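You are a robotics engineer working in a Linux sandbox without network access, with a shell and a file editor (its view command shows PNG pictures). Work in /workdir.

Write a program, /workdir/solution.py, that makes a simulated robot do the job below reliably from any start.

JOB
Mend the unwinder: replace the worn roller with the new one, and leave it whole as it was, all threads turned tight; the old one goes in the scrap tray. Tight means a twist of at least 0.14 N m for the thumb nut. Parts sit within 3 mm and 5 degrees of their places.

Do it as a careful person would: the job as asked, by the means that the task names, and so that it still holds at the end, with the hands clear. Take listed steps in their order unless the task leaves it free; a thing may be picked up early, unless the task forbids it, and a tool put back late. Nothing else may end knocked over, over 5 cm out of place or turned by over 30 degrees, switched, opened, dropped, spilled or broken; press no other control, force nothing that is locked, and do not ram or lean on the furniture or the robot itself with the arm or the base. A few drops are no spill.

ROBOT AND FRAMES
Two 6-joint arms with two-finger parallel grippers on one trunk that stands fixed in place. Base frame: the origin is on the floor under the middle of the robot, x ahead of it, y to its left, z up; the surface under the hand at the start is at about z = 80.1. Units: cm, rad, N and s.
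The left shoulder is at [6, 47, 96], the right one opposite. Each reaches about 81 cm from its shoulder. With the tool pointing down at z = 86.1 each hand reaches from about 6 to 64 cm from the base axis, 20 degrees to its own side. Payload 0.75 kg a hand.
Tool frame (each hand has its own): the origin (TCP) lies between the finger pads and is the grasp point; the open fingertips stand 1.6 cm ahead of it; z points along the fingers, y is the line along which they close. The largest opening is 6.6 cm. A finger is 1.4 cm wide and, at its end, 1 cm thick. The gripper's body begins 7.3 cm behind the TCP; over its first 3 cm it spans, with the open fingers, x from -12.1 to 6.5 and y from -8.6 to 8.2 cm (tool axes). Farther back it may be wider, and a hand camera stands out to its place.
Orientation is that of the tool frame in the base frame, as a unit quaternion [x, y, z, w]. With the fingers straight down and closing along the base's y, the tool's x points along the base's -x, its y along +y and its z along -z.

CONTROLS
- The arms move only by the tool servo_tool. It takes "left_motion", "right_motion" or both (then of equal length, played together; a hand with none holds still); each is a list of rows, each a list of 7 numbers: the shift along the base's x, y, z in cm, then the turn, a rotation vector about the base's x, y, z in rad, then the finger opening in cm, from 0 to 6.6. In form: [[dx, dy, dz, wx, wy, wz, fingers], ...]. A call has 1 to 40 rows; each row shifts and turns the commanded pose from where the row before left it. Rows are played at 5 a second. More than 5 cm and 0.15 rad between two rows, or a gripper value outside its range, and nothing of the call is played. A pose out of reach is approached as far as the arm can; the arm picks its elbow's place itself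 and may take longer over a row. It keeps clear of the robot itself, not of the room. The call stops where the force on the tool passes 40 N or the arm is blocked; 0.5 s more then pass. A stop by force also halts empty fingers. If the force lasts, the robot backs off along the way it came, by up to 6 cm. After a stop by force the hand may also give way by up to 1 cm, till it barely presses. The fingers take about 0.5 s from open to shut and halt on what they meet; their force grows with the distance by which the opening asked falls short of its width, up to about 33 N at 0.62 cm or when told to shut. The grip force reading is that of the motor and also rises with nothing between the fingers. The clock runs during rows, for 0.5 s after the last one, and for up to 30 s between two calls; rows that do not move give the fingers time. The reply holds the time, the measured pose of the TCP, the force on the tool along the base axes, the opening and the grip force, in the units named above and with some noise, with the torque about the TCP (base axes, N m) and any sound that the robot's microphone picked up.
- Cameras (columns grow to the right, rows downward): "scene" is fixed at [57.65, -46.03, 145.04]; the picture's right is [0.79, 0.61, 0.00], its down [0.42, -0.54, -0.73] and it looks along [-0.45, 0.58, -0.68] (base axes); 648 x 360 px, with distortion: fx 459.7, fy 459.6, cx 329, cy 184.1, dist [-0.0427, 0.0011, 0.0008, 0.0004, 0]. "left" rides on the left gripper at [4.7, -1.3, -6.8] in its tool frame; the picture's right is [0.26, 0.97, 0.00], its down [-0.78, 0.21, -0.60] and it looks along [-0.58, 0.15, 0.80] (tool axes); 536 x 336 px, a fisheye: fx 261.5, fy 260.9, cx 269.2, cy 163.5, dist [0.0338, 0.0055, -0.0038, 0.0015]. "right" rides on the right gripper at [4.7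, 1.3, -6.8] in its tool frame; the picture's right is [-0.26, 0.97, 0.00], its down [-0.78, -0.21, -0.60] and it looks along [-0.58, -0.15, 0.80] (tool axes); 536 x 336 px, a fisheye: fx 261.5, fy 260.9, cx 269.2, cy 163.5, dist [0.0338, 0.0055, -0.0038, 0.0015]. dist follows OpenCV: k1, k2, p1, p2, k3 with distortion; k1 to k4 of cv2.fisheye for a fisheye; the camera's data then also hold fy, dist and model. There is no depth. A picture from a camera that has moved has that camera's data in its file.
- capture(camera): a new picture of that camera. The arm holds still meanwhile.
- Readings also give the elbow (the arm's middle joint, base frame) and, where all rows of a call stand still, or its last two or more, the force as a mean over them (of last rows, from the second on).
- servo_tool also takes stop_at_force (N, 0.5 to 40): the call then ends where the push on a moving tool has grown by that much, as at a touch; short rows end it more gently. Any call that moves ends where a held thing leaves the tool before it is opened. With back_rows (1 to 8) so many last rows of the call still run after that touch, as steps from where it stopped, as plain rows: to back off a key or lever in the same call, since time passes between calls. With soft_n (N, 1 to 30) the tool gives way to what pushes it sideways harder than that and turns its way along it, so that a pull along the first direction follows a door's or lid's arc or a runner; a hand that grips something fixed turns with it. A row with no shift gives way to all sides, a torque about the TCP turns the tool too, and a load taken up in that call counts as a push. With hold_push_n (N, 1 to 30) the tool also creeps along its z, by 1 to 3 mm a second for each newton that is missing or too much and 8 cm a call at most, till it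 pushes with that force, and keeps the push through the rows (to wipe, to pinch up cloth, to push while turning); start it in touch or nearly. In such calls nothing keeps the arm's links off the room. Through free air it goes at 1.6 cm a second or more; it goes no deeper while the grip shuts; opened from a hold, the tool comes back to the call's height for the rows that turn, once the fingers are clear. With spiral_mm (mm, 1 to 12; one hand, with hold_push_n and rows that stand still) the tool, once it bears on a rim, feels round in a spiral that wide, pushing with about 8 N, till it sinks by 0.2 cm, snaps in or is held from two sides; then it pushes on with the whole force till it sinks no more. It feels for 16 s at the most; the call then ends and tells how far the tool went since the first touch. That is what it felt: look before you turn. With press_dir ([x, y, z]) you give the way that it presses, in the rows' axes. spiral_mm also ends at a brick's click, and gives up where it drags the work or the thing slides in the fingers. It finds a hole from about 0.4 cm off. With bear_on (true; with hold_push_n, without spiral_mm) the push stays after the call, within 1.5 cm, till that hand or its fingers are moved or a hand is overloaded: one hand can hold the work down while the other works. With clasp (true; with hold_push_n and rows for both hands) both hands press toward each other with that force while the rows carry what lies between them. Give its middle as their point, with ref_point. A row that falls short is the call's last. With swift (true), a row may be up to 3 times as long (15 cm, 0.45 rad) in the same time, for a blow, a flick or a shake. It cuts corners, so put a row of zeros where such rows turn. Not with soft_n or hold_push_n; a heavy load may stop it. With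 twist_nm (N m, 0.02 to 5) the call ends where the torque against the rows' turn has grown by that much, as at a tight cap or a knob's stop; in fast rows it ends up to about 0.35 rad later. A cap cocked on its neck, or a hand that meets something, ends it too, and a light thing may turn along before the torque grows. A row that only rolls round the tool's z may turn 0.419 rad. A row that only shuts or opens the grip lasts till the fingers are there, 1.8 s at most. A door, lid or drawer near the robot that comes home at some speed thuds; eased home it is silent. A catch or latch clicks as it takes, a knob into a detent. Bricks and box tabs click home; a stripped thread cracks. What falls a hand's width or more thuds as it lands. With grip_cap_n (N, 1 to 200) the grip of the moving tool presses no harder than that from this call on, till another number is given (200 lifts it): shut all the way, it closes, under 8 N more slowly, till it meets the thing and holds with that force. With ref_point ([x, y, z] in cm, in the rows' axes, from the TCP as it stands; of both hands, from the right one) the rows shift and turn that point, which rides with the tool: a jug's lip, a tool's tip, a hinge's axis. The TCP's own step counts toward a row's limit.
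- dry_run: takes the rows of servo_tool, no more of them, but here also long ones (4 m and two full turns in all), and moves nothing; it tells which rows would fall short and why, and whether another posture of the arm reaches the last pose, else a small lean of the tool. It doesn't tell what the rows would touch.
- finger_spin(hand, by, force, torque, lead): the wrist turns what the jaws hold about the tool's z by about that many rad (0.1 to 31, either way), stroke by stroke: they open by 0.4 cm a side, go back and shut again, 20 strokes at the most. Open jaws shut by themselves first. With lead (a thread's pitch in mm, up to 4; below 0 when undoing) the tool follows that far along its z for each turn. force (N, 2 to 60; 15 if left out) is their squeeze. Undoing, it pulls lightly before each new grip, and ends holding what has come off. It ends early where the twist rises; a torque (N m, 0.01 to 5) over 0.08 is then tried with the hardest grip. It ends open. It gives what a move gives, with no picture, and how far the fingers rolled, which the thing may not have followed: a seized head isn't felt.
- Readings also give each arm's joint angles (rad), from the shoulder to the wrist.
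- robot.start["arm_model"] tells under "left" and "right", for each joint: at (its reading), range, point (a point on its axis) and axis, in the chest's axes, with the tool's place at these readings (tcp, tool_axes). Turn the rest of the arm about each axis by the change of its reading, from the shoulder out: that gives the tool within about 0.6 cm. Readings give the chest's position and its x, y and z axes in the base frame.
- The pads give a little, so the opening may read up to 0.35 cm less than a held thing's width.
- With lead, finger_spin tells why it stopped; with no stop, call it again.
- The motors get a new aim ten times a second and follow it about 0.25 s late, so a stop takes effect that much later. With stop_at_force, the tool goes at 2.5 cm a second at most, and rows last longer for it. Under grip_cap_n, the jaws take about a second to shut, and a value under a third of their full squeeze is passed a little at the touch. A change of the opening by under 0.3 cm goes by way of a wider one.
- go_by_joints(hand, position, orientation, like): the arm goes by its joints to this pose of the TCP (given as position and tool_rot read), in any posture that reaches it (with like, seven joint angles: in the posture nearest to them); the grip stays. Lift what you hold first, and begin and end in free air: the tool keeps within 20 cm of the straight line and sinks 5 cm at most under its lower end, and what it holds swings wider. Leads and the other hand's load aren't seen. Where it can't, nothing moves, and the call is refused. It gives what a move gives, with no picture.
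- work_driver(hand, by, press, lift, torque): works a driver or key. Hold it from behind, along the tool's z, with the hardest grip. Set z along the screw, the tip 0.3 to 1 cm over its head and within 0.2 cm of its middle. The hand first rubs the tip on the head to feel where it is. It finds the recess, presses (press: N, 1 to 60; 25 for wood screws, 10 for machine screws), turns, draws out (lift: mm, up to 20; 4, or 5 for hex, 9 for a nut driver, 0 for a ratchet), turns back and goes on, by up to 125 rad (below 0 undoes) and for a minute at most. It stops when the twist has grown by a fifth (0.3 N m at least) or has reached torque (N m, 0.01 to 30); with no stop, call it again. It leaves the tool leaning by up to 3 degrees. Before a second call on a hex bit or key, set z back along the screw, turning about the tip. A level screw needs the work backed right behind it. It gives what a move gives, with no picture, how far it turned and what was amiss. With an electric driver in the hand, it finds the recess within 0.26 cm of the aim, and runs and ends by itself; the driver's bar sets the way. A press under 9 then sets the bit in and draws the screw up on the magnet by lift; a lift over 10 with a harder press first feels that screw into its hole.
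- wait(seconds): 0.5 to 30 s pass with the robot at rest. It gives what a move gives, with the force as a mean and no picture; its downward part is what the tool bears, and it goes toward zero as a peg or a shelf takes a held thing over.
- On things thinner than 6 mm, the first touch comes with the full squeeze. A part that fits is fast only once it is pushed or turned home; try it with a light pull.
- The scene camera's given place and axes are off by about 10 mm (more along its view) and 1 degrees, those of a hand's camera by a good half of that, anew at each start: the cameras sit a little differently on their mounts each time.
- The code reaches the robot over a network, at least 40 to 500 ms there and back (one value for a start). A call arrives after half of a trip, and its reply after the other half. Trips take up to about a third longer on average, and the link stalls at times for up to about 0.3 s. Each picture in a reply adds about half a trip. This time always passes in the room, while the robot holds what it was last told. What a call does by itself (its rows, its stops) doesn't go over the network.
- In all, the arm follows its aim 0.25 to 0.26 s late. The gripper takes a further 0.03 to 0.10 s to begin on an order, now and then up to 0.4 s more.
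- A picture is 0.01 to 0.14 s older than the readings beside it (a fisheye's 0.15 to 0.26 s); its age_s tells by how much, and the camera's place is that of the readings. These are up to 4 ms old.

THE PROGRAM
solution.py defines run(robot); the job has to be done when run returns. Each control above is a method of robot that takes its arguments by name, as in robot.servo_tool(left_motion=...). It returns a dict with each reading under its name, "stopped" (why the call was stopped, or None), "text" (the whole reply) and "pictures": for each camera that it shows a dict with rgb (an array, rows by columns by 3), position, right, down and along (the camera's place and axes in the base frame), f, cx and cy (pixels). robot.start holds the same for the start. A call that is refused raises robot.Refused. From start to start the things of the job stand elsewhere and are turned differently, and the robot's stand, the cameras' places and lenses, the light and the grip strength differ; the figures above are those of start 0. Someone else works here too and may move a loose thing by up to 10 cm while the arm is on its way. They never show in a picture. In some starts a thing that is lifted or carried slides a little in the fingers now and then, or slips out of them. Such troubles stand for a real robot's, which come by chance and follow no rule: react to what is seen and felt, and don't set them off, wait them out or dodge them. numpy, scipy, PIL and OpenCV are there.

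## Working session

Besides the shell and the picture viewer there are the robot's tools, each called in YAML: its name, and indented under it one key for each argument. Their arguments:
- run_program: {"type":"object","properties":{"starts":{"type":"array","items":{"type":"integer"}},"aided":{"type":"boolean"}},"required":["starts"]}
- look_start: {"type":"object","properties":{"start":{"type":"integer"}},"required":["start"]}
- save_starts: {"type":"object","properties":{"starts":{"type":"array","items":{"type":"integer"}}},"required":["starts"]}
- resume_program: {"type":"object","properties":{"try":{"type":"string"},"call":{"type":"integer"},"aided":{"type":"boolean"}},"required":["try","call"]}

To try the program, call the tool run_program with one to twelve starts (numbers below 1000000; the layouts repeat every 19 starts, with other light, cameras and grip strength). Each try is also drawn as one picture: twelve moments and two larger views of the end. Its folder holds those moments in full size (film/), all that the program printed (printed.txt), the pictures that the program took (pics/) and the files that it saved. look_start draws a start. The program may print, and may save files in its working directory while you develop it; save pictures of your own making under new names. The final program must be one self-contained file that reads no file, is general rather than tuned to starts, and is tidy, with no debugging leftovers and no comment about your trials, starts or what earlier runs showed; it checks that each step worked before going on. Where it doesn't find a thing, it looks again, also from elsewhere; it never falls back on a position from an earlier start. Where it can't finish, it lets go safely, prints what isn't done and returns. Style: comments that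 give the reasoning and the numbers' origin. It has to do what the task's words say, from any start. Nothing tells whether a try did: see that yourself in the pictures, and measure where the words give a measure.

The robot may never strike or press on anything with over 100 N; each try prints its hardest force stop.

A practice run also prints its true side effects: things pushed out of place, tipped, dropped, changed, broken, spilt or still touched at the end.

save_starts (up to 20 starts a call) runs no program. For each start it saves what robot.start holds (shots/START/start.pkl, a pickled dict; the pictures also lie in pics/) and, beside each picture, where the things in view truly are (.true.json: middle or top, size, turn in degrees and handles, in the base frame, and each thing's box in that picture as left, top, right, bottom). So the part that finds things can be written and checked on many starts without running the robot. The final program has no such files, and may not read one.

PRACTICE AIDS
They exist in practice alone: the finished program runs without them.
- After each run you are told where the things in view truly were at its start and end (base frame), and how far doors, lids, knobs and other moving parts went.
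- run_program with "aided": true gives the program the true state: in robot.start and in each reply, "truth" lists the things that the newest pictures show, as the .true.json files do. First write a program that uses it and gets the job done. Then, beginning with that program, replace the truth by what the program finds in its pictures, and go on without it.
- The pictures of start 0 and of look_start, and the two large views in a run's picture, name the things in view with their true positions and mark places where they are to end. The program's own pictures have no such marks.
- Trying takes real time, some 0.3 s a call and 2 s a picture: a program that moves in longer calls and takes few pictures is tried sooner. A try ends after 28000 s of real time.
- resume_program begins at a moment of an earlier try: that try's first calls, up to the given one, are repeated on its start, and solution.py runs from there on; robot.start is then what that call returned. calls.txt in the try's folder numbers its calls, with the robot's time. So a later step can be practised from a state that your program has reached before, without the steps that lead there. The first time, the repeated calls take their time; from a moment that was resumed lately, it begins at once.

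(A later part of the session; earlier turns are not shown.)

```bash
cd /workdir; cat parts/view.py
```

```text
# ---------------------------------------------------------------------------
# Pictures, and fitting the outlines of known shapes to them
# ---------------------------------------------------------------------------

GREY, WARM, RED = 0, 1, 2       # picture planes: brightness, green minus blue, red minus green

CELL = 0.2                      # cm; CHART covers all that the hands can reach of the bench
CHART = np.stack(np.meshgrid(np.arange(14, 72, CELL), np.arange(-40, 40, CELL), indexing="ij"), -1)


class View:
    """One picture with its lens; T is the camera's pose as the robot gives it."""

    def __init__(self, picture):
        self.rgb = picture["rgb"].astype(np.float32)
        self.height, self.width = self.rgb.shape[:2]
        self.focal = np.array([picture["f"], picture.get("fy", picture["f"])])
        self.centre = np.array([picture["cx"], picture["cy"]])
        self.dist = np.array(picture.get("dist", np.zeros(5)), float)
        self.fisheye = picture.get("model") == "fisheye"
        axes = np.column_stack([picture["right"], picture["down"], picture["along"]])
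        self.T = pose(Rotation.from_matrix(axes).as_matrix(), picture["position"])
        # The bench top is white and fills much of every picture: it sets exposure and colour cast.
        grey = self.rgb.mean(axis=2)
        low, high = np.percentile(grey, [75, 97])
        self.rgb = self.rgb / np.median(self.rgb[(grey >= low) & (grey <= high)], axis=0)
        red, green, blue = np.moveaxis(self.rgb, 2, 0)
        self.planes = [(red + green + blue) / 3, green - blue, red - green]
        self.slopes = {}
        self.hidden = np.zeros(grey.shape, np.uint8)        # where the fingers and their load are

    def project(self, X):
        """Pixels of points given in the camera's frame."""
        x, y, z = X[..., 0], X[..., 1], X[..., 2]
        k = self.dist
        if self.fisheye:
            r = np.maximum(np.hypot(x, y), 1e-9)
            angle = np.arctan2(r, z)
            s = angle ** 2
            scale = angle * (1 + s * (k[0] + s * (k[1] + s * (k[2] + s * k[3])))) / r
            u, v = x * scale, y * scale
        else:
            z = np.maximum(z, 1e-3)
            x, y = np.clip(x / z, -2, 2), np.clip(y / z, -2, 2)
            s = x * x + y * y
            scale = 1 + s * (k[0] + s * (k[1] + s * k[4]))
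            u = x * scale + 2 * k[2] * x * y + k[3] * (s + 2 * x * x)
            v = y * scale + k[2] * (s + 2 * y * y) + 2 * k[3] * x * y
        return np.stack([u, v], -1) * self.focal + self.centre

    def rays(self, pixels):
        """Lines of sight through pixels, in the camera's frame."""
        K = np.array([[self.focal[0], 0, self.centre[0]], [0, self.focal[1], self.centre[1]], [0, 0, 1]])
        undistort = cv2.fisheye.undistortPoints if self.fisheye else cv2.undistortPoints
        xy = undistort(np.array(pixels, float).reshape(-1, 1, 2), K, self.dist)[:, 0]
        return np.c_[xy, np.ones(len(xy))]

    def shows(self, pixels, margin=3):
        u, v = pixels[..., 0], pixels[..., 1]
        inside = (u > margin) & (u < self.width - 1 - margin) & (v > margin) & (v < self.height - 1 - margin)
        return inside & (sample(self.hidden, pixels, cv2.INTER_NEAREST) == 0)

    def on_level(self, pixel, z):
        """The point at height z that a pixel shows."""
        ray = self.T[:3, :3] @ self.rays([pixel])[0]
        return self.T[:3, 3] + ray * (z - self.T[2, 3]) / min(ray[2], -0.05)

    def from_above(self, z):
        """The picture laid flat on the level z over the grid CHART, and where it shows anything."""
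        X = apply(inv(self.T), np.dstack([CHART, np.full(CHART.shape[:2], z)]))
        pixels = self.project(X)
        return sample(self.rgb, pixels), self.shows(pixels) & (X[..., 2] > 0.3 * np.linalg.norm(X, axis=2))

    def scale(self, place):
        """Pixels per cm at a place."""
        return self.focal[0] / np.linalg.norm(place - self.T[:3, 3])

    def hide(self, pixels):
        """Masks the polygon with these corners."""
        area = np.zeros_like(self.hidden)
        cv2.fillPoly(area, [np.round(pixels).astype(np.int32)], 1)
        self.hidden |= cv2.dilate(area, np.ones((7, 7), np.uint8))


def sample(image, pixels, how=cv2.INTER_LINEAR):
    """The image's values at pixels of any array shape."""
    flat = pixels.reshape(-1, 2).astype(np.float32)
    grid = np.resize(flat, (-(-max(len(flat), 1) // 256), 256, 2))      # remap wants a 2-D grid
    values = cv2.remap(image, grid, None, how, borderMode=cv2.BORDER_REPLICATE)
    return values.reshape(-1, *image.shape[2:])[:len(flat)].reshape(pixels.shape[:-1] + image.shape[2:])


class Outline:
    """Points on a shape's edges, each with the edge's direction and its brighter side."""

    def __init__(self):
        self.points, self.along, self.bright = np.zeros((3, 0, 3))
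        self.plane = np.zeros(0, int)

    def add(self, points, along, bright, plane=GREY, keep=True):
        keep = np.broadcast_to(keep, len(points))
        along, bright = np.broadcast_to(along, points.shape), np.broadcast_to(bright, points.shape)
        self.points = np.r_[self.points, points[keep]]
        self.along = np.r_[self.along, along[keep]]
        self.bright = np.r_[self.bright, bright[keep]]
        self.plane = np.r_[self.plane, np.full(keep.sum(), plane)]
        return self

    def line(self, a, b, count, bright, plane=GREY):
        a, b = np.array(a, float), np.array(b, float)
        return self.add(a + (np.arange(count)[:, None] + 0.5) / count * (b - a), unit(b - a), bright, plane)

    def circle(self, centre, radius, count, sign, plane=GREY, keep=None):
        """A level circle; sign is +1 where the outside is the brighter; keep picks by outward direction."""
        angle = (np.arange(count) + 0.5) * 2 * np.pi / count
        out = np.c_[np.cos(angle), np.sin(angle), np.zeros(count)]
        return self.add(centre + radius * out, np.cross(UP, out), sign * out, plane,
                        True if keep is None else keep(out))

    def cylinder(self, top, radius, height, eye, count, sign, plane=GREY):
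        """The silhouette of an upright cylinder: a rim shows where just one of its two faces does."""
        offset = eye - top
        for centre, face in ((top, offset[2] > 0), (top - height * UP, offset[2] < -height)):
            self.circle(centre, radius, count, sign, plane, lambda out: (out @ offset > radius) != face)
        if np.hypot(*offset[:2]) > radius:
            for side in (-1, 1):
                out = rot(side * np.arccos(radius / np.hypot(*offset[:2])) * UP) @ unit(offset * [1, 1, 0])
                self.line(top + radius * out, top + radius * out - height * UP,
                          int(0.1 * count * height / radius), sign * out, plane)
        return self

    def wall(self, a, b, height, eye, count, sign, plane=GREY):
        """The silhouette of a box's wall from a to b (outside to the right): its foot if the eye sees it, else its top."""
        a, b = np.append(a, 0.0), np.append(b, 0.0)
        out = np.cross(unit(b - a), UP)
        level = 0.0 if (eye - a) @ out > 0 else height
        return self.line(a + level * UP, b + level * UP, count, sign * out, plane)

    def not_behind(self, eye, top, radius, height):
        """Drops the points that an upright cylinder hides."""
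        sight, start = eye - self.points, self.points - top
        enter, leave = np.sort(np.clip([(-height - start[:, 2]) / sight[:, 2], -start[:, 2] / sight[:, 2]], 0, 1), 0)
        nearest = np.clip(-(start * sight)[:, :2].sum(1) / (sight[:, :2] ** 2).sum(1), enter, leave)
        gap = np.linalg.norm((start + nearest[:, None] * sight)[:, :2], axis=1)
        return self.only((leave < enter + 1e-6) | (gap > radius))

    def moved(self, T):
        self.points, self.along, self.bright = apply(T, self.points), self.along @ T[:3, :3].T, self.bright @ T[:3, :3].T
        return self

    def only(self, keep):
        self.points, self.along = self.points[keep], self.along[keep]
        self.bright, self.plane = self.bright[keep], self.plane[keep]
        return self

    def pixels(self, view, T):
        """Its points in the picture, and the normals there toward the brighter side."""
        at = view.project(apply(T, self.points))
        along = view.project(apply(T, self.points + 0.01 * self.along)) - at
        bright = view.project(apply(T, self.points + 0.01 * self.bright)) - at
        normal = along[:, ::-1] * [1, -1] / np.maximum(np.linalg.norm(along, axis=1), 1e-9)[:, None]
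        return at, normal * np.where((normal * bright).sum(1) < 0, -1, 1)[:, None]


def find_edges(view, at, normal, plane, span):
    """For each point, the offset along its normal of the best dark-to-bright edge, and a weight."""
    offsets = np.arange(-np.ceil(span) - 3, np.ceil(span) + 3.01, 0.5)
    # Each profile is the mean of a strip 5 px wide, which tames grain and print.
    across = normal[:, ::-1] * [1, -1]
    strip = (at[:, None, None] + offsets[:, None, None] * normal[:, None, None]
             + np.array([-2, -1, 0, 1, 2])[:, None] * across[:, None, None])
    profile = np.zeros(strip.shape[:2])
    for index in np.unique(plane):
        profile[plane == index] = sample(view.planes[index], strip[plane == index]).mean(2)
    slope = 2 * ndimage.gaussian_filter1d(profile, 1.6, axis=1, order=1)
    before, here, after = slope[:, :-2], slope[:, 1:-1], slope[:, 2:]
    offsets = offsets[1:-1]
    # Steps above 0.04 a pixel count alike, so nearness decides between two clear edges.
    merit = np.tanh(here / 0.04) * np.exp(-0.5 * (offsets / span) ** 2)
    merit[(here < before) | (here < after) | (np.abs(offsets) > span + 1)] = 0
    best, rows = merit.argmax(1), np.arange(len(at))
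    before, here, after = before[rows, best], here[rows, best], after[rows, best]
    offset = offsets[best] + 0.25 * (before - after) / np.minimum(before - 2 * here + after, -1e-9)
    found = (merit[rows, best] > 0) & (here > 0.008) & view.shows(at + offset[:, None] * normal)
    return np.where(found, offset, 0.0), np.where(found, np.tanh(here / 0.03), 0.0)


class Fit:
    """T: the shape's pose in the camera's frame.  match: the share of its visible
    points that lie on an edge.  count: how many were visible."""

    def __init__(self, T, match, count):
        self.T, self.match, self.count = T, match, count


def fit_outline(view, shape, guess, spread, spans, start, slop):
    """Moves a shape from its guessed pose until its outline lies on the picture's edges.

    shape(eye) gives the outline as seen from eye.  spread says how far off the guess
    may be: shifts along and turns about the shape's own axes (cm, rad).  Edges are sought
    within spans (px), round by round, and count as met within slop (px)."""
    def placed(x):
        return guess @ pose(rot(x[3:]), x[:3])

    x = difference(np.eye(4), inv(guess) @ start)
    stiffness = np.diag(1 / np.square(spread))
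    for span in spans:
        outline = shape(inv(placed(x))[:3, 3])
        outline.only(view.shows(view.project(apply(placed(x), outline.points))))
        if len(outline.points) < 10:
            return Fit(guess, 0.0, 0)
        at, normal = outline.pixels(view, placed(x))
        offset, weight = find_edges(view, at, normal, outline.plane, span)
        edges = at + offset[:, None] * normal

        def misses(x):
            return ((view.project(apply(placed(x), outline.points)) - edges) * normal).sum(1)

        jacobian = np.array([misses(x + 1e-4 * e) - misses(x) for e in np.eye(6)]).T / 1e-4
        for scale in np.array([0.8, 0.5, 0.35, 0.25, 0.25]) * span:
            miss = misses(x)
            trust = weight / (1 + (miss / scale) ** 2) ** 2 / (0.5 * span) ** 2
            x = x - np.linalg.solve(jacobian.T @ (trust[:, None] * jacobian) + stiffness,
                                    jacobian.T @ (trust * miss) + stiffness @ x)
    return Fit(placed(x), float(np.mean((np.abs(misses(x)) < slop) & (weight > 0))), len(at))


def edge_scores(view, outline, T, shifts, blur):
    """How well the outline lies on edges at pose T, moved by each shift (in the shape's axes)."""
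    total = np.zeros(len(shifts))
    normal = outline.pixels(view, T)[1]
    for index in np.unique(outline.plane):
        if (index, blur) not in view.slopes:
            smooth = cv2.GaussianBlur(view.planes[index], (0, 0), blur)
            view.slopes[index, blur] = np.dstack(np.gradient(smooth)[::-1]) * blur
        use = outline.plane == index
        at = view.project(apply(T, outline.points[use] + np.asarray(shifts)[:, None]))
        slope = sample(view.slopes[index, blur], at)
        step = (slope * normal[use]).sum(-1)
        # Only a step squarely across the edge counts fully; print has steps every way.
        square = step ** 2 / np.maximum((slope ** 2).sum(-1), 1e-9)
        total += (np.tanh(step / 0.05) * square * view.shows(at)).sum(1)
    return total / len(outline.points)


def grid(*spans, step):
    """Points step apart that fill a box of these half widths."""
    axes = [np.arange(-int(span / step), int(span / step) + 1) * step for span in spans]
    return np.stack(np.meshgrid(*axes, indexing="ij"), -1).reshape(-1, len(spans))


def locate(view, shape, guesses, box, spread, slop=0.0, tries=1):
    """Finds a shape near one of the guessed poses (base frame): a search through the box, then a fit.

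    slop (cm) is how much the real edges may differ from the shape's."""
    scale = view.scale(guesses[0][:3, 3])
    blur = float(np.clip(round(0.2 * scale), 1.5, 4))
    shifts, starts = grid(*box, step=1.2 * blur / scale), []
    for guess in guesses:
        T = inv(view.T) @ guess
        scores = edge_scores(view, shape(inv(T)[:3, 3]), T, shifts, blur)
        starts.append((scores.max(), T, T @ pose(place=shifts[scores.argmax()])))
    slop = 0.9 + slop * scale
    spans = np.maximum([2 + 1.5 * blur, 1.5 + blur, 3, 2, 1.5], 1.3 * slop)
    fit = max((fit_outline(view, shape, T, spread, spans, start, slop)
               for _, T, start in sorted(starts, key=lambda start: -start[0])[:tries]),
              key=lambda fit: fit.match * fit.count)
    fit.T = view.T @ fit.T
    return fit
```

```bash
cd /workdir; cat parts/shapes.py
```

```text
# ---------------------------------------------------------------------------
# The things of the job.  All measures are in cm and were taken from hand pictures.
# ---------------------------------------------------------------------------

# A finger, in the tool frame with the jaws shut: the two corners of its tip, a point
# up its inner far edge and one up its outer near edge.
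FINGER = np.array([[0.93, 0.01, 1.6], [-0.10, -0.01, 1.6], [-2.29, 0.59, -4.5], [1.49, 1.52, -1.5]])

# The unwinder's frame: origin on the bench under the spindle, y along the plate toward the label roll.
PLATE = np.array([[7.3, 12.3], [-3.71, 12.3], [-3.71, -2.7], [7.3, -2.7]])
PLATE_TOP = 1.5
ROLL = np.array([2.98, 8.19, 5.93])     # middle of the label roll's top
ROLL_RADIUS = 3.29
HUB = ROLL + 0.63 * UP                  # top of the black hub in it
PEELER = np.array([[7.3, 5.5], [4.5, -2.7]])        # corners of the area of the peel plate and the labels' end
PEELER_TOP = 5.5
STUD_TIP = 7.35
ROLLER_SEATED = 6.0                     # height of a roller's top on the spindle
NUT_TIGHT, NUT_LOOSE = 7.5, 8.1         # height of the nut's top: screwed home, and resting on the stud's plain tip

TRAY = np.array([[4.6, 4.0], [-4.6, 4.0], [-4.6, -4.0], [4.6, -4.0]])
TRAY_RIM, TRAY_FLOOR = 2.4, 0.4

ROOMY = 4.5                             # this much bare bench all round a part leaves room for the open fingers

# How far off a guess may be: shifts (cm) and turns (rad), see fit_outline.
ROUGH = [2, 2, 1.5, 0.08, 0.08, 0.1]        # before a hand's tilt is known
KNOWN = [0.5, 0.5, 0.15, 0.006, 0.006, 0.03]
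ON_BENCH = [2, 2, 0.3, 0.02, 0.02, 0.2]
IN_HAND = [0.3, 0.05, 0.3, 0.015, 0.05, 0.01]
SLIPPED = [0.5, 0.05, 1.0, 0.015, 0.08, 0.01]


Thing = namedtuple("Thing", "name")
UNWINDER, SCRAP_TRAY = Thing("unwinder"), Thing("scrap tray")


def finger_corners(opening):
    return [(FINGER + [0, opening / 2, 0]) * [1, side, 1] for side in (-1, 1)]


def finger_outline(opening):
    outline = Outline()
    for side, (near, far, inner, outer) in zip((-1, 1), finger_corners(opening)):
        outline.line(near + 0.15 * (far - near), near + 0.85 * (far - near), 8, [0, -side, 1])
        outline.line(far + 0.04 * (inner - far), inner, 24, [-1, -side, 0])
        outline.line(near + 0.05 * (outer - near), outer, 20, [1, 0.3 * side, 1])
    return outline


def unwinder_outline(eye):
    """The edges that are there whatever sits on the spindle."""
    def facing(centre, radius):
        return lambda out: out @ (eye - centre) > radius

    axis = ROLL * [1, 1, 0]
    outline = Outline()
    outline.wall(PLATE[0], PLATE[1], PLATE_TOP, eye, 22, +1)
    outline.wall(PLATE[1], PLATE[2], PLATE_TOP, eye, 36, +1)
    outline.wall(PLATE[2], [3.0, -2.7], PLATE_TOP, eye, 18, +1)         # beyond lies the peel plate
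    outline.circle(ROLL, ROLL_RADIUS, 40, -1)
    outline.circle(axis + 1.655 * UP, 3.784, 40, +1, keep=facing(axis, 3.8))        # black disc under the roll
    outline.circle(axis + 1.93 * UP, ROLL_RADIUS, 36, -1, keep=facing(axis, 4.0))
    outline.circle(1.68 * UP, 1.676, 36, -1)                            # bright flange at the spindle's foot
    outline.not_behind(eye, ROLL - 0.1 * UP, ROLL_RADIUS - 0.1, 3.8)
    outline.not_behind(eye, axis + 1.9 * UP, 3.7, 0.2)
    outline.not_behind(eye, ROLL + 0.7 * UP, 1.3, 0.7)
    outline.not_behind(eye, NUT_LOOSE * UP, 1.55, 6.1)
    return outline.cylinder(HUB, 1.26, HUB[2] - ROLL[2], eye, 20, +1)


def tray_outline(eye):
    outline = Outline()
    for a, b in zip(TRAY, np.roll(TRAY, -1, 0)):
        outline.wall(a + 0.12 * (b - a), b + 0.12 * (a - b), TRAY_RIM, eye, 16, -1, RED)    # the corners are round
    return outline


class Part:
    """A round part.  Its frame has its origin in the middle of its top and z along its axis."""

    BEVEL = 0.11                        # the rims are chamfered, so the silhouette is this much shorter at each end

    def __init__(self, name, radius, height, bite, body, core):
        self.name, self.radius, self.height = name, radius, height
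        self.bite = bite                # how far the fingertips reach down its side
        self.body = body                # its silhouette's brighter side and picture plane
        self.core = core                # radius of the metal insert in its ends, and that edge's warmer side
        self.rights = 0.66 * np.arctan2(radius, height / 2)     # let go at this tilt, it safely falls upright
        # Its pose when it lies along x on the origin.
        self.lying = pose(rot([0, np.pi / 2, 0]), (height / 2, 0, radius))

    def silhouette(self, eye, *edge):
        return Outline().cylinder(-self.BEVEL * UP, self.radius, self.height - 2 * self.BEVEL, eye, 36, *edge)

    def outline(self, eye):
        outline = self.silhouette(eye, *self.body)
        for end, way in ((np.zeros(3), 1), (-self.height * UP, -1)):
            if way * unit(eye - end)[2] > 0.25:
                outline.circle(end, self.core[0], 24, self.core[1], WARM)
        return outline

    def lying_outline(self, eye):
        return self.outline(apply(inv(self.lying), eye)).moved(self.lying)

    def hull(self):
        rim = Outline().circle(np.zeros(3), self.radius, 24, 1).points
        return np.r_[rim, rim - self.height * UP]

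    def foot(self, T):
        """The point under its middle at the height of its lowest point."""
        hull = apply(T, self.hull())
        return np.r_[hull[:, :2].mean(0), hull[:, 2].min()]

    def on(self, foot):
        """Its pose when it stands on this place."""
        return pose(place=foot + self.height * UP)

    def near(self, view, T, box):
        """Its fit near the pose T, in which it stands or lies."""
        if is_upright(T):
            return locate(view, self.outline, [self.on(self.foot(T))], box, ON_BENCH, 0.1)
        return self.lying_near(view, self.foot(T), heading(T[:3, 2]) + np.array([-0.15, 0, 0.15]), box)

    def lying_near(self, view, foot, yaws, box):
        fit = locate(view, self.lying_outline, [standing(*foot, yaw) for yaw in yaws], box, ON_BENCH, 0.1, tries=2)
        return Fit(fit.T @ self.lying, fit.match, fit.count)

    def in_picture(self, view, T):
        """The corners of its silhouette at the pose T, in pixels."""
        return cv2.convexHull(view.project(apply(inv(view.T) @ T, self.hull())).astype(np.float32))[:, 0]


# The nut is black with a brass insert; the rollers are grey and orange, with steel bearings.
NUT = Part("nut", 1.37, 1.4, 1.1, (+1, GREY), (0.545, -1))
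WORN = Part("worn roller", 1.48, 4.0, 3.0, (+1, GREY), (0.9, +1))
NEW = Part("new roller", 1.48, 4.0, 3.0, (-1, WARM), (0.9, +1))


def standing(x, y, z=TABLE, yaw=0.0):
    return pose(rot(yaw * UP), (x, y, z))


def on_bench(T):
    """The pose T set level on the bench."""
    return standing(*T[:2, 3], TABLE, heading(T[:3, 0]))


def is_upright(T):
    return T[2, 2] > 0.7


def peaks(score, count, least):
    """The places on CHART of the highest local maxima."""
    rows, columns = np.nonzero((score == ndimage.maximum_filter(score, 15)) & (score > least))
    order = np.argsort(-score[rows, columns])[:count]
    return CHART[rows[order], columns[order]]


def ring(inner, outer):
    distance = np.linalg.norm(grid(outer, outer, step=CELL), axis=1)
    return ((distance >= inner) & (distance <= outer)).reshape(int(np.sqrt(len(distance))), -1).astype(np.uint8)


def ring_mean(chart, inner, outer):
    return cv2.filter2D(chart.astype(np.float32), -1, ring(inner, outer) / ring(inner, outer).sum())


def best_fit(fits, match, count):
    fits = [fit for fit in fits if fit.match >= match and fit.count >= count]
    return max(fits, key=lambda fit: fit.match * np.sqrt(fit.count), default=None)


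def find_unwinder(view, spread=ON_BENCH, match=0.6):
    """Looks all over the picture for the label roll (a dark hub on plain white), then for the plate round it."""
    rgb, seen = view.from_above(TABLE + ROLL[2])
    white = np.minimum(rgb.min(axis=2), 0.9)
    score = (cv2.erode(np.where(seen, white, 0.9), ring(2.2, 2.6)) + ring_mean(np.where(seen, white, 0.5), 1.9, 2.8)
             - 2 * ring_mean(np.where(seen, rgb.max(axis=2), 1), 0, 0.9)) / 2
    fits = []
    for x, y in peaks(score, 4, 0.15):
        guesses = [standing(x, y, TABLE, yaw) @ pose(place=ROLL * [-1, -1, 0]) for yaw in np.arange(0, 2 * np.pi, 0.1)]
        fits.append(locate(view, unwinder_outline, guesses, (0.5, 0.5, 0.5), spread, tries=4))
    return best_fit(fits, match, 70)


def find_tray(view):
    """Looks all over the picture for a red patch with the tray's outline."""
    rgb, seen = view.from_above(TABLE + TRAY_RIM / 2)
    red, green, blue = np.moveaxis(rgb, 2, 0)
    score = ring_mean(seen & (red - green > 0.2) & (green - blue < 0.3 * (red - green)), 0, 5)
    guesses = np.arange(0, np.pi, 0.15)
    return best_fit([locate(view, tray_outline, [standing(x, y, TABLE, yaw) for yaw in guesses], (3, 3, 0), ON_BENCH, 0.2)
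                     for x, y in peaks(score, 3, 0.3)], 0.6, 24)


def outside_box(points, corners):
    """How far points lie outside an upright rectangle."""
    return np.linalg.norm(np.maximum(np.maximum(corners.min(0) - points, points - corners.max(0)), 0), axis=-1)


def in_plan(T, places):
    """Places in the frame of something that stands at the pose T, without their height."""
    return (places[..., :2] - T[:2, 3]) @ T[:2, :2]


def surface(unwinder, places):
    """The height at these places of the unwinder's pieces, or of the bench."""
    xy = in_plan(unwinder, places)
    spindle, roll = np.linalg.norm(xy, axis=-1), np.linalg.norm(xy - ROLL[:2], axis=-1)
    pieces = [spindle < 1.5, roll < 2, roll < ROLL_RADIUS, outside_box(xy, PEELER) == 0, outside_box(xy, PLATE) == 0]
    return TABLE + np.select(pieces, [STUD_TIP, HUB[2], ROLL[2], PEELER_TOP, PLATE_TOP], 0.0)


def body_chart(view, part, level):
    """A chart that peaks where the part's body may be, if it rests on this level."""
    rgb, seen = view.from_above(level + min(part.radius, part.height))
    if part is NEW:
        red, green, blue = np.moveaxis(rgb, 2, 0)
        orange = seen & (green > 1.5 * blue) & (green - blue > 0.12) & (red > 0.95 * green)
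        return cv2.GaussianBlur(ring_mean(orange, 0, 1.6), (0, 0), 1.0 / CELL) - 0.2
    # A patch of its size that is darker than all round it, the print and the insert being wiped out.
    plain = cv2.morphologyEx(np.where(seen, np.minimum(rgb.max(axis=2), 1), 0.7), cv2.MORPH_CLOSE, ring(0, 0.5))
    plain = cv2.morphologyEx(plain, cv2.MORPH_OPEN, ring(0, part.core[0] + 0.15))
    patch = cv2.morphologyEx(plain, cv2.MORPH_BLACKHAT, ring(0, part.radius + 0.7))
    return ring_mean(patch * seen, 0, min(part.radius, part.height / 2) + 0.3) - 0.06


def insert_chart(view, part, level):
    """A chart that peaks where the insert in the part's top may be, if it stands on this level."""
    rgb, seen = view.from_above(level + part.height)
    _, green, blue = np.moveaxis(rgb, 2, 0)
    if part is NUT:         # a warm ring on black
        return seen * (ring_mean(green - blue, 0.3, 0.6) - 2 * ring_mean(np.abs(green - blue), 0.9, 1.3) - 0.02)
    # A dark bore in two even rings, of steel and of rubber.
    uneven = sum(np.sqrt(np.abs(ring_mean(blue ** 2, *radii) - ring_mean(blue, *radii) ** 2))
                 for radii in ((0.55, 0.75), (1.05, 1.3)))
    return seen * (np.minimum(ring_mean(blue, 0.55, 0.75) - ring_mean(blue, 0, 0.25), 0.4) - 1.5 * uneven - 0.03)


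def likely_places(view, part, unwinder, chart, count, reach):
    """The chart's best places within reach of the spindle: count on the bench, fewer on the plate and the label roll."""
    for level, share in ((TABLE, 1), (TABLE + PLATE_TOP, 0.3), (TABLE + ROLL[2], 0.1)):
        there = (surface(unwinder, CHART) == level) & (np.linalg.norm(in_plan(unwinder, CHART), axis=2) < reach)
        for x, y in peaks(chart(view, part, level) * there, int(np.ceil(share * count)), 0):
            yield np.array([x, y, level])


def right_colour(view, part, T):
    """Tells the rollers apart: green is over twice blue on the new one, and about equal on the other parts."""
    corners = part.in_picture(view, T)
    pixels = 0.8 * corners + 0.2 * corners.mean(0)
    _, green, blue = sample(view.rgb, pixels).T
    shown = view.shows(pixels)
    return (np.sum(shown & (green > 1.5 * blue)) > 0.3 * shown.sum()) == (part is NEW)


def find_standing(view, part, unwinder):
    places = [(foot, 0.2) for foot in likely_places(view, part, unwinder, insert_chart, 3, 45)]
    if part is not WORN:        # its grey outline alone would lock on to print
        places += [(foot, 1.4) for foot in likely_places(view, part, unwinder, body_chart, 4, 45)]
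    fits = [part.near(view, part.on(foot), (box, box, 0)) for foot, box in places]
    return best_fit([fit for fit in fits if right_colour(view, part, fit.T)], 0.56 if part is WORN else 0.74, 30)


def stands_out(view, part, T, unwinder):
    """The share of a dark part's silhouette that is plain inside and lighter outside, as that of print isn't."""
    seen = inv(view.T) @ T
    at, out = part.silhouette(inv(seen)[:3, 3], +1).pixels(view, seen)
    scale = view.scale(T[:3, 3])
    inside = sample(view.rgb, at - 0.35 * scale * out)
    outside = sample(view.rgb, at + np.array([0.25, 0.5, 0.75])[:, None, None] * scale * out)
    colour = np.median(inside, axis=0)
    # The hub and the peel plate would stand out too.
    decoys = view.project(apply(inv(view.T) @ unwinder, [HUB] + [(6.5, y, 3.0) for y in (-1.5, 1.5, 4.5)]))
    if np.linalg.norm(decoys - at.mean(0), axis=1).min() < 2.0 * scale or np.ptp(colour) > 0.25:
        return 0.0
    return np.mean((np.abs(inside - colour).max(1) < 0.15) & ((outside - colour).max((0, 2)) > 0.2) & view.shows(at))


def find_lying(view, part, unwinder):
    """For a part that has fallen over.  No insert need show, so it is easily mistaken and is sought only nearby."""
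    fits = [part.lying_near(view, foot, np.arange(0, np.pi, 0.26), (1.0, 1.0, 0))
            for foot in likely_places(view, part, unwinder, body_chart, 10, 24)]
    if part is not NEW:
        for fit in fits:
            fit.match = min(fit.match, stands_out(view, part, fit.T, unwinder))
    return best_fit([fit for fit in fits if right_colour(view, part, fit.T)], 0.52 if part is WORN else 0.7, 30)


def tray_filled(view, tray):
    """Whether something grey shows in the tray.  A roller fills 17 % of its opening; glare is grey too, but not dark."""
    opening = np.insert(grid(*(TRAY[0] - 1.0), step=CELL), 2, TRAY_RIM, axis=1)
    pixels = view.project(apply(inv(view.T) @ tray, opening))
    red, green, _ = sample(view.rgb, pixels[view.shows(pixels)]).T
    return np.sum((green > 0.7 * red) & (red < 0.85 * np.percentile(red, 75))) > 0.06 * len(pixels)


def bare_bench(view, middle):
    """Where on CHART the picture shows the bare bench top, and where it shows anything; its white is taken round middle."""
    rgb, seen = view.from_above(TABLE)
    # Closing wipes out the print on the bench and leaves things, the bench's edge and the darker floor.
    white = cv2.morphologyEx(rgb.min(axis=2) * seen, cv2.MORPH_CLOSE, ring(0, 0.6))
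    bench = np.percentile(white[np.linalg.norm(CHART - middle[:2], axis=2) < 13], 90)
    return (white > 0.72 * bench) & (cv2.blur(np.ptp(rgb, axis=2), (5, 5)) < 0.2) & seen, seen


def bare_place(view, unwinder, shoulder, boxes):
    """The best place beside the unwinder to stand a part, and the radius of bare bench round it.

    The gripper's body, 10 cm toward the shoulder, keeps off the boxes (pose and corners)."""
    from_plate = outside_box(in_plan(unwinder, CHART), PLATE)
    bare = bare_bench(view, apply(unwinder, np.r_[PLATE.mean(0), 0]))[0] & (from_plate > 0)
    room = np.minimum(ndimage.distance_transform_edt(bare) * CELL, ROOMY + 1)
    # The bench's edge is toward the robot, so nothing goes nearer to the robot than the plate stands.
    front = apply(unwinder, np.insert(PLATE, 2, 0, axis=1))[:, 0].min()
    reach = np.linalg.norm(CHART - shoulder[:2], axis=2)
    room[(CHART[..., 0] < front) | (from_plate > 9) | (reach > 57)] = 0
    for T, corners in boxes:
        room[outside_box(in_plan(T, CHART + 10 * (shoulder[:2] - CHART) / reach[..., None]), corners) < 5] = 0
    score = room - 0.05 * np.linalg.norm(CHART - unwinder[:2, 3], axis=2)
    best = np.unravel_index(score.argmax(), score.shape)
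    return np.r_[CHART[best], TABLE], room[best]


def room_beside(view, part, T, unwinder):
    """A chart of the distance to whatever else stands higher than the part's foot."""
    foot = part.foot(T)
    taken = surface(unwinder, CHART) > foot[2] + 0.7
    if foot[2] < TABLE + 0.7:
        view.hide(part.in_picture(view, T))
        bare, seen = bare_bench(view, foot)
        # The opening drops what is too small to be a thing, such as print in shadow.
        taken |= ndimage.binary_opening(ndimage.binary_erosion(seen, ring(0, 0.6)) & ~bare, ring(0, 0.9))
    return ndimage.distance_transform_edt(~taken) * CELL
```

```bash
cd /workdir; sed -n 1,390p parts/task.py
```

```text
# ---------------------------------------------------------------------------
# A hand: an arm with its camera, and what it holds
# ---------------------------------------------------------------------------

TIPS = 1.6              # cm from the TCP to the fingertips
AJAR = 4.6              # opening on the way to a part: 0.8 cm to spare a side
LOOSE = 3.8             # opening that just frees a part
CLEAR = TABLE + 9.5     # a load that is carried this high clears the stud even if it slides by 2 cm
HOVER = TABLE + 12.6    # the TCP's height on the way: any load is then above CLEAR
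LEANS = (-0.5, 0.9)     # beyond these leans the gripper's body comes down on the bench
STEEP = 0.4             # at more lean than this a load over the spindle hides too much of the unwinder
HIGH = TABLE + 30.0     # from here a hand's camera sees all the things of the job at once
BODY = np.insert(grid(9.3, 8.4, step=1.0) + [-2.8, -0.2], 2, -7.3, axis=1)      # the front of the gripper's body


class Hand(Arm):
    def __init__(self, robot, side):
        super().__init__(robot, side)
        view = View(robot.start["pictures"][side])
        self.mount = inv(view.T) @ self.T       # the tool in the camera's frame
        self.given_mount, self.mounts = self.mount, []
        self.unwinder = None                    # its pose in this hand's own reckoning
        self.levelled = False                   # whether a look at it has shown the hand's tilt
        self.held, self.grasp = None, None      # the part in the fingers, and its pose in the tool's frame
        self.parked = False
        self.fit_mount(view)

    # Seeing

    def fit_mount(self, view):
        """The camera may sit 2 cm off its given place; the open fingers in its picture tell where."""
        outline = finger_outline(self.opening)
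        # A true fit matches 0.8 or more.  Until there are two of those, each picture is searched widely.
        centre, box = (self.mount, 0.3) if sum(fit.match > 0.8 for fit in self.mounts) > 1 else (self.given_mount, 3.0)
        shifts = grid(box, box, box, step=0.2)
        start = centre @ pose(place=shifts[edge_scores(view, outline, centre, shifts, 3.0).argmax()])
        self.mounts.append(fit_outline(view, lambda eye: finger_outline(self.opening), self.given_mount,
                                       [0.5, 0.5, 0.5, 0.007, 0.007, 0.007], (8, 5, 3, 2, 1.5), start, 0.9))
        best = max(fit.match for fit in self.mounts)
        errors = [difference(self.given_mount, fit.T) for fit in self.mounts if fit.match > best - 0.2]
        self.mount = stepped(self.given_mount, np.median(errors, axis=0))

    def look(self):
        """A new picture, placed by this hand's reckoning, with the fingers and their load masked."""
        view = View(self.robot.capture(camera=self.side)["pictures"][self.side])
        if not self.held and self.opening > 4 and len(self.mounts) < 7:
            self.fit_mount(view)
        view.T = self.T @ inv(self.mount)
        share = np.linspace(0, 1, 12)[:, None]
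        for near, far, inner, outer in finger_corners(self.opening):
            # Both long edges, drawn on beyond the picture's border.
            outside = view.project(apply(self.mount, near + 1.9 * share * (outer - near)))
            inside = view.project(apply(self.mount, far + 1.3 * share * (inner - far)))
            beyond = outside[-1] + 30 * (outside[-1] - outside[-3])
            view.hide(np.r_[outside, [beyond, [beyond[0], 900], [inside[-1, 0], 900]], inside[::-1]])
        if self.held:
            self.fit_load(view)
            view.hide(self.held.in_picture(view, self.load))
        return view

    def fit_load(self, view):
        """Finds how the part sits in the fingers.  It can slide along them and pivot between them."""
        self.check_load()
        part, pads = self.held, pose(place=(0.4, 0, 1.0))
        slid = self.grasp @ pose(place=-0.4 * part.bite * UP)
        pivoted = [self.T @ pads @ pose(rot([0, angle, 0])) @ inv(pads) @ slid for angle in np.arange(-0.9, 0.91, 0.1)]
        best = Fit(self.load, 0.0, 0)
        # Ever wider searches; a wider one has to put clearly more points on edges to count.
        for guesses, box, spread, least in (([self.load], (0, 0, 0), IN_HAND, 0.5),
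                                            ([self.T @ slid], (0.3, 0.1, 0.6 * part.bite), IN_HAND, 0.5),
                                            (pivoted, (0.7, 0, 0.8 * part.bite), SLIPPED, 0.65)):
            fit = locate(view, part.outline, guesses, box, spread, 0.03, tries=4)
            if fit.match > least and fit.match * fit.count > 1.15 * best.match * best.count:
                best = fit
            if best.match > 0.8:
                break
        self.grasp = inv(self.T) @ best.T

    def sight(self):
        """Looks at the unwinder.  It stands level on the bench, so it also tells the hand's true tilt and height."""
        view, fit = self.look(), None
        searches = [lambda: best_fit([locate(view, unwinder_outline, [self.unwinder], (0.6, 0.6, 0), KNOWN)], 0.6, 20),
                    lambda: best_fit([locate(view, unwinder_outline, [self.unwinder], (4, 4, 0), ROUGH)], 0.6, 45),
                    lambda: find_unwinder(view, ROUGH, 0.75)]
        # A true fit matches 0.65 in flat light, but so may a skewed one: a wider search has to do clearly better.
        for search in searches[not self.levelled:]:
            found = search()
            if found and (not fit or found.match > fit.match + 0.1):
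                fit = found
            if fit and fit.match > 0.8:
                break
        # The readings are up to 6 degrees and 1 cm off; a fit that asks for twice that is a false one.
        if not fit or fit.T[2, 2] < np.cos(0.2) or abs(fit.T[2, 3] - TABLE) > 3:
            self.levelled = False
            raise Unseen("the %s hand doesn't see the unwinder" % self.side)
        seen = inv(self.T) @ fit.T
        self.correct(seen[:3, 2], TABLE + inv(seen)[2, 3])
        self.unwinder, self.levelled = on_bench(self.T @ seen), True
        view.T = self.T @ inv(self.mount)
        return view

    def spindle(self, height):
        """The point on the spindle's axis this far above the bench."""
        return self.unwinder[:3, 3] + height * UP

    def on_spindle(self, view, part, low, high):
        """The height of the part's top if the picture shows it on the spindle between low and high, else None."""
        # Across the line of sight it may have some play; along it, a shift can't be told from a change of height.
        top = self.spindle((low + high) / 2)
        guess = standing(*top, heading(top - view.T[:3, 3]))
        fit = locate(view, part.outline, [guess], (0, 0, (high - low) / 2), [0.02, 0.1, 0.5, 0.01, 0.01, 0.01], 0.03)
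        return fit.T[2, 3] - TABLE if fit.match > 0.48 else None

    def nut_height(self, view):
        return self.on_spindle(view, NUT, NUT_TIGHT - 0.3, NUT_LOOSE + 0.3)

    def seated(self, view, roller):
        return (self.on_spindle(view, roller, ROLLER_SEATED - 0.2, ROLLER_SEATED + 0.2) is not None
                and right_colour(view, roller, standing(*self.spindle(ROLLER_SEATED))))

    # Choosing poses

    def outward(self, place):
        return unit((place - self.shoulder) * [1, 1, 0])

    def over(self, place, lean=0.0, swing=0.0):
        """The tool pose with the TCP at place, facing away from the shoulder or swung from there."""
        return tool_pose(place, heading(self.outward(place)) + swing, lean)

    def least_lean(self, *places, stretch=58.5):
        """The smallest lean with which the hand reaches all places without its arm getting straight."""
        for lean in np.arange(0, 1.0, 0.02):
            if all(self.stretch(self.over(place, lean)) <= stretch for place in places):
                return lean
        return 1.0

    def lean_for(self, part, *feet):
        """The lean that takes a part, upright, between these places and over all that is in between."""
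        above = part.height - part.bite + TIPS
        low = [foot + above * UP for foot in feet]
        high = [np.r_[foot[:2], CLEAR + above] for foot in feet]
        return max(self.least_lean(*low), self.least_lean(*high, stretch=59.4))

    def round_part(self, part, T, lean, swing=0.0):
        """The tool pose whose pads lie on the part at pose T, from its top down by its bite.

        One that lies on its side is taken facing along its axis, and as low as the nut."""
        foot, gauge = part.foot(T), part
        if not is_upright(T):
            gauge, swing = NUT, heading(T[:3, 2]) - heading(self.outward(foot))
        pads = self.over(foot + (gauge.height - gauge.bite / 2) * UP, lean, swing)
        return pads @ pose(place=(0, 0, gauge.bite / 2 - TIPS))

    def stance(self, part, T, goal, room):
        """How to take a part: as plainly as leaves room for the fingers and the gripper's body.

        Gives the part's pose (one that lies may be taken from either end), the lean and the swing."""
        if is_upright(T):
            ways = [(T, swing) for swing in np.arange(-1.5, 1.51, 0.15)]
            least = self.lean_for(part, goal)
        else:
            ways = [(T, 0.0), (T @ pose(rot([np.pi, 0, 0]), -part.height * UP), 0.0)]
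            least = 0.0 if part is WORN else -0.3       # leaning back leaves enough lean to stand it up
        offers = []
        for T, swing in ways:
            for lean in np.arange(least, 1.0, 0.02):
                tool = self.round_part(part, T, lean, swing)
                if self.stretch(tool) < 58.5 and self.stretch(shifted(tool, (CLEAR - part.foot(T)[2]) * UP)) < 59.4:
                    fingers = apply(tool, [[0, side * (AJAR / 2 + 0.6), 1.0] for side in (-1, 1)])
                    beside = sample(room, (fingers[:, 1::-1] - CHART[0, 0, ::-1]) / CELL).min()
                    body = apply(tool, BODY)
                    below = np.min(body[:, 2] - surface(self.unwinder, body))
                    turn = abs(wrap(heading(-tool[:3, 0]) - heading(self.outward(tool[:3, 3]))))
                    cost = lean + 0.15 * turn + max(1.1 - beside, 0) + 0.3 * max(1.0 - below, 0)
                    offers.append((cost, (T, lean, swing)))
                    break
        if not offers:
            raise Trouble("the %s is out of reach" % part.name)
        return min(offers, key=lambda offer: offer[0])[1]

    @property
    def load(self):
        return self.T @ self.grasp

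    @property
    def lean(self):
        """The lean at which the load is upright."""
        return np.arctan2(-self.grasp[0, 2], -self.grasp[2, 2]) if self.held else 0.0

    @property
    def foot(self):
        return self.held.foot(self.load)

    def carrying(self, foot, slack=0.0):
        """The tool pose that holds the load over a place: upright, or as nearly as it can within slack (rad)."""
        # A load that was taken lying is held so steeply that it will fall upright, or else as it lay.
        leans = (max(self.lean, LEANS[0]), self.lean - self.held.rights, self.lean - np.pi / 2)
        least = next((lean for lean in leans if lean < LEANS[1]), LEANS[1])
        for lean in np.arange(least, min(least + slack, LEANS[1]) + 0.01, 0.02):
            T = self.over(foot, lean)
            T = shifted(T, foot - self.held.foot(T @ self.grasp))
            if self.stretch(T) < self.REACH - 0.4:
                break
        return T

    def vantage(self, place, z=HOVER):
        """A pose at the height z from which the camera sees a place on the bench clear of the fingers."""
        # The free part of the picture, as a direction in the tool's axes; past a load it is on the camera's side.
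        free = [-0.17, 0.3 * np.sign(self.shoulder[1]), 1] if self.held else [-0.3, 0.1 * np.sign(self.shoulder[1]), 1]
        for lean in np.arange(np.clip(self.lean, 0, STEEP), 1.0, 0.04):
            T = self.over(np.r_[place[:2], z], lean)
            camera, ray = apply(T, inv(self.mount)[:3, 3]), T[:3, :3] @ free
            T = shifted(T, (place - camera - ray * (TABLE - camera[2]) / ray[2]) * [1, 1, 0])
            if self.stretch(T) <= 58.5:
                break
        return T

    def look_at(self, place, z):
        """Goes to the vantage for a place and gives the picture."""
        self.spread(OPEN)
        self.travel(self.vantage(place, z))
        return self.look()

    # Moving and gripping

    def go(self, *goals, **options):
        self.parked = False
        stopped = self.move(*goals, **options)
        if self.held:
            self.check_load()
        if stopped:
            raise Trouble("the %s hand was stopped: %s" % (self.side, stopped))

    def travel(self, goal):
        """A longer move in free air."""
        self.rest()
        self.go(goal)

    def settle(self, goal, level=0.06, height=0.15):
        """Brings the TCP this near to the goal, as far as the readings tell."""
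        miss = difference(self.T, goal)
        if np.linalg.norm(miss[:3]) > 0.7 or np.linalg.norm(miss[3:]) > 0.04:
            self.go(goal, step=1.0)
        for _ in range(8):
            miss = difference(self.T, goal)
            rest_is_good = abs(miss[2]) < height and np.linalg.norm(miss[3:]) < 0.02
            if rest_is_good and np.linalg.norm(miss[:2]) < level:
                break
            self.nudge(goal, rest_is_good)

    def rise(self, z):
        """Straight up until the TCP is at z, or as far as the arm reaches."""
        goal = shifted(self.T, max(z - self.T[2, 3], 0) * UP)
        while self.stretch(goal) > self.REACH and goal[2, 3] > self.T[2, 3]:
            goal = shifted(goal, -0.2 * UP)
        self.go(goal, step=1.0)
        if self.T[2, 3] < goal[2, 3] - 1.0:
            raise Trouble("the %s hand is held back" % self.side)

    def spread(self, opening):
        """Empty fingers go to this opening with the next move."""
        if not self.held:
            self.fingers = opening

    def set_fingers(self, opening, **options):
        self.send(self.finger_rows(opening), **options)

    def check_grip(self, part):
        """The opening tells whether the fingers have the part; the pads give up to 0.35 cm."""
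        if not -0.45 < self.opening - 2 * part.radius < 0.3:
            raise Trouble("the fingers shut to %.1f cm, which isn't the %s" % (self.opening, part.name))

    def check_load(self):
        if self.opening < 2 * self.held.radius - 0.7:
            part, self.held = self.held, None
            raise Trouble("the %s slipped out of the fingers" % part.name)

    def take(self, part, T):
        """Shuts the fingers on the part at pose T."""
        self.set_fingers(0.0, grip_cap_n=200)
        self.check_grip(part)
        # The part's turn about its own axis is of no account, and the fingers centre it.
        axis = unit(self.T[:3, :3].T @ T[:3, 2] * [1, 0, 1])
        self.held = part
        self.grasp = pose(np.column_stack([np.cross([0, 1, 0], axis), [0, 1, 0], axis]),
                          apply(inv(self.T), T[:3, 3]) * [1, 0, 1])
        self.look()

    def lift_load(self, z=CLEAR):
        """Lifts the load's foot to z, and further by as much as a look shows it to have slid."""
        for _ in range(3):
            self.rise(self.T[2, 3] + z - self.foot[2])
            reckoned = self.foot[2]
            self.look()
            if self.foot[2] > reckoned - 0.3:
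                break

    def twist(self, readings):
        """The mean torque with which the last joint does up a thread; one reading has 0.03 N m of noise."""
        torques = [self.robot.wait(seconds=0.5)[self.side + "_torque"] for _ in range(readings - 1)]
        return -np.mean(torques + [self.reply[self.side + "_torque"]], axis=0) @ self.T[:3, 2]

    def release(self):
        """Stops pressing, lets go, and draws back upward."""
        self.drive([self.q])
        self.held = None
        self.set_fingers(LOOSE)

    def park(self):
        """To the side, where it is out of the other hand's way and the scene camera's."""
        if not self.parked:
            self.spread(OPEN)
            self.go(self.over(np.array([23, 0.7 * self.shoulder[1], 102])), step=3.0)
            self.parked = True


# ---------------------------------------------------------------------------
# The job
# ---------------------------------------------------------------------------

STROKE = 3.4            # rad of roll per grip, half to each side of the middle
TWIST = 0.38            # N m read beyond the wrist's friction; it may read 0.15 high, and 0.14 is asked for
STROKE_TIPS = 6.55      # height of the fingertips on the nut: it is covered at any height, and the roller is clear


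class Job:
    def __init__(self, robot):
        self.robot = robot
        self.hands = [Hand(robot, side) for side in ("left", "right")]
        self.hand = None                # the one at work; the other is parked
        self.poses = {}                 # of each thing when it was last seen

    def attempt(self, step, tries=6):
        """Each step begins by looking at how things are, so after a mishap it is simply begun again."""
        for left in range(tries, 0, -1):
            try:
                self.clear_hand()
                return step()
            except Trouble as trouble:
                if left == 1:
                    raise
                print("%s; trying again" % trouble)

    def clear_hand(self):
        """Puts down what the hand holds and lifts it clear."""
        hand = self.hand
        if hand and hand.held:
            hand.lift_load()
            self.put_down(self.free_spot([hand]))
        elif hand and hand.T[2, 3] < HOVER - 1.5:
            hand.set_fingers(max(hand.fingers, LOOSE))
            hand.rise(HOVER)

    # Finding things

    def wide_views(self):
        """Pictures of the whole workplace, each taken only when the one before wasn't enough."""
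        for hand in self.hands:
            hand.park()
        yield View(self.robot.capture(camera="scene")["pictures"]["scene"])
        for distance in (52, 38, 64):
            for hand in self.hands:
                if not hand.held and any(other.held for other in self.hands):
                    continue
                middle = self.poses[UNWINDER][:3, 3] if UNWINDER in self.poses else np.r_[CHART.mean((0, 1)), TABLE]
                yield self.switch(hand).look_at(hand.shoulder + distance * hand.outward(middle), HIGH)

    def leads(self, thing, find):
        """Poses at which to look closely for a thing: where it was, then wherever a wide picture shows it."""
        if thing in self.poses:
            yield self.poses[thing]
        for view in self.wide_views():
            fit = find(view)
            if fit:
                yield fit.T

    def switch(self, hand):
        for other in self.hands:
            if other is not hand:
                other.park()
        self.hand = hand
        return hand

    def use(self, hand):
        """Puts this hand to work.  Its first look goes to the unwinder, to learn its own tilt."""
        if not self.switch(hand).levelled:
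            hand.unwinder = on_bench(self.poses[UNWINDER])
            hand.travel(hand.vantage(apply(hand.unwinder, ROLL / 2), HOVER + 4.5))
```

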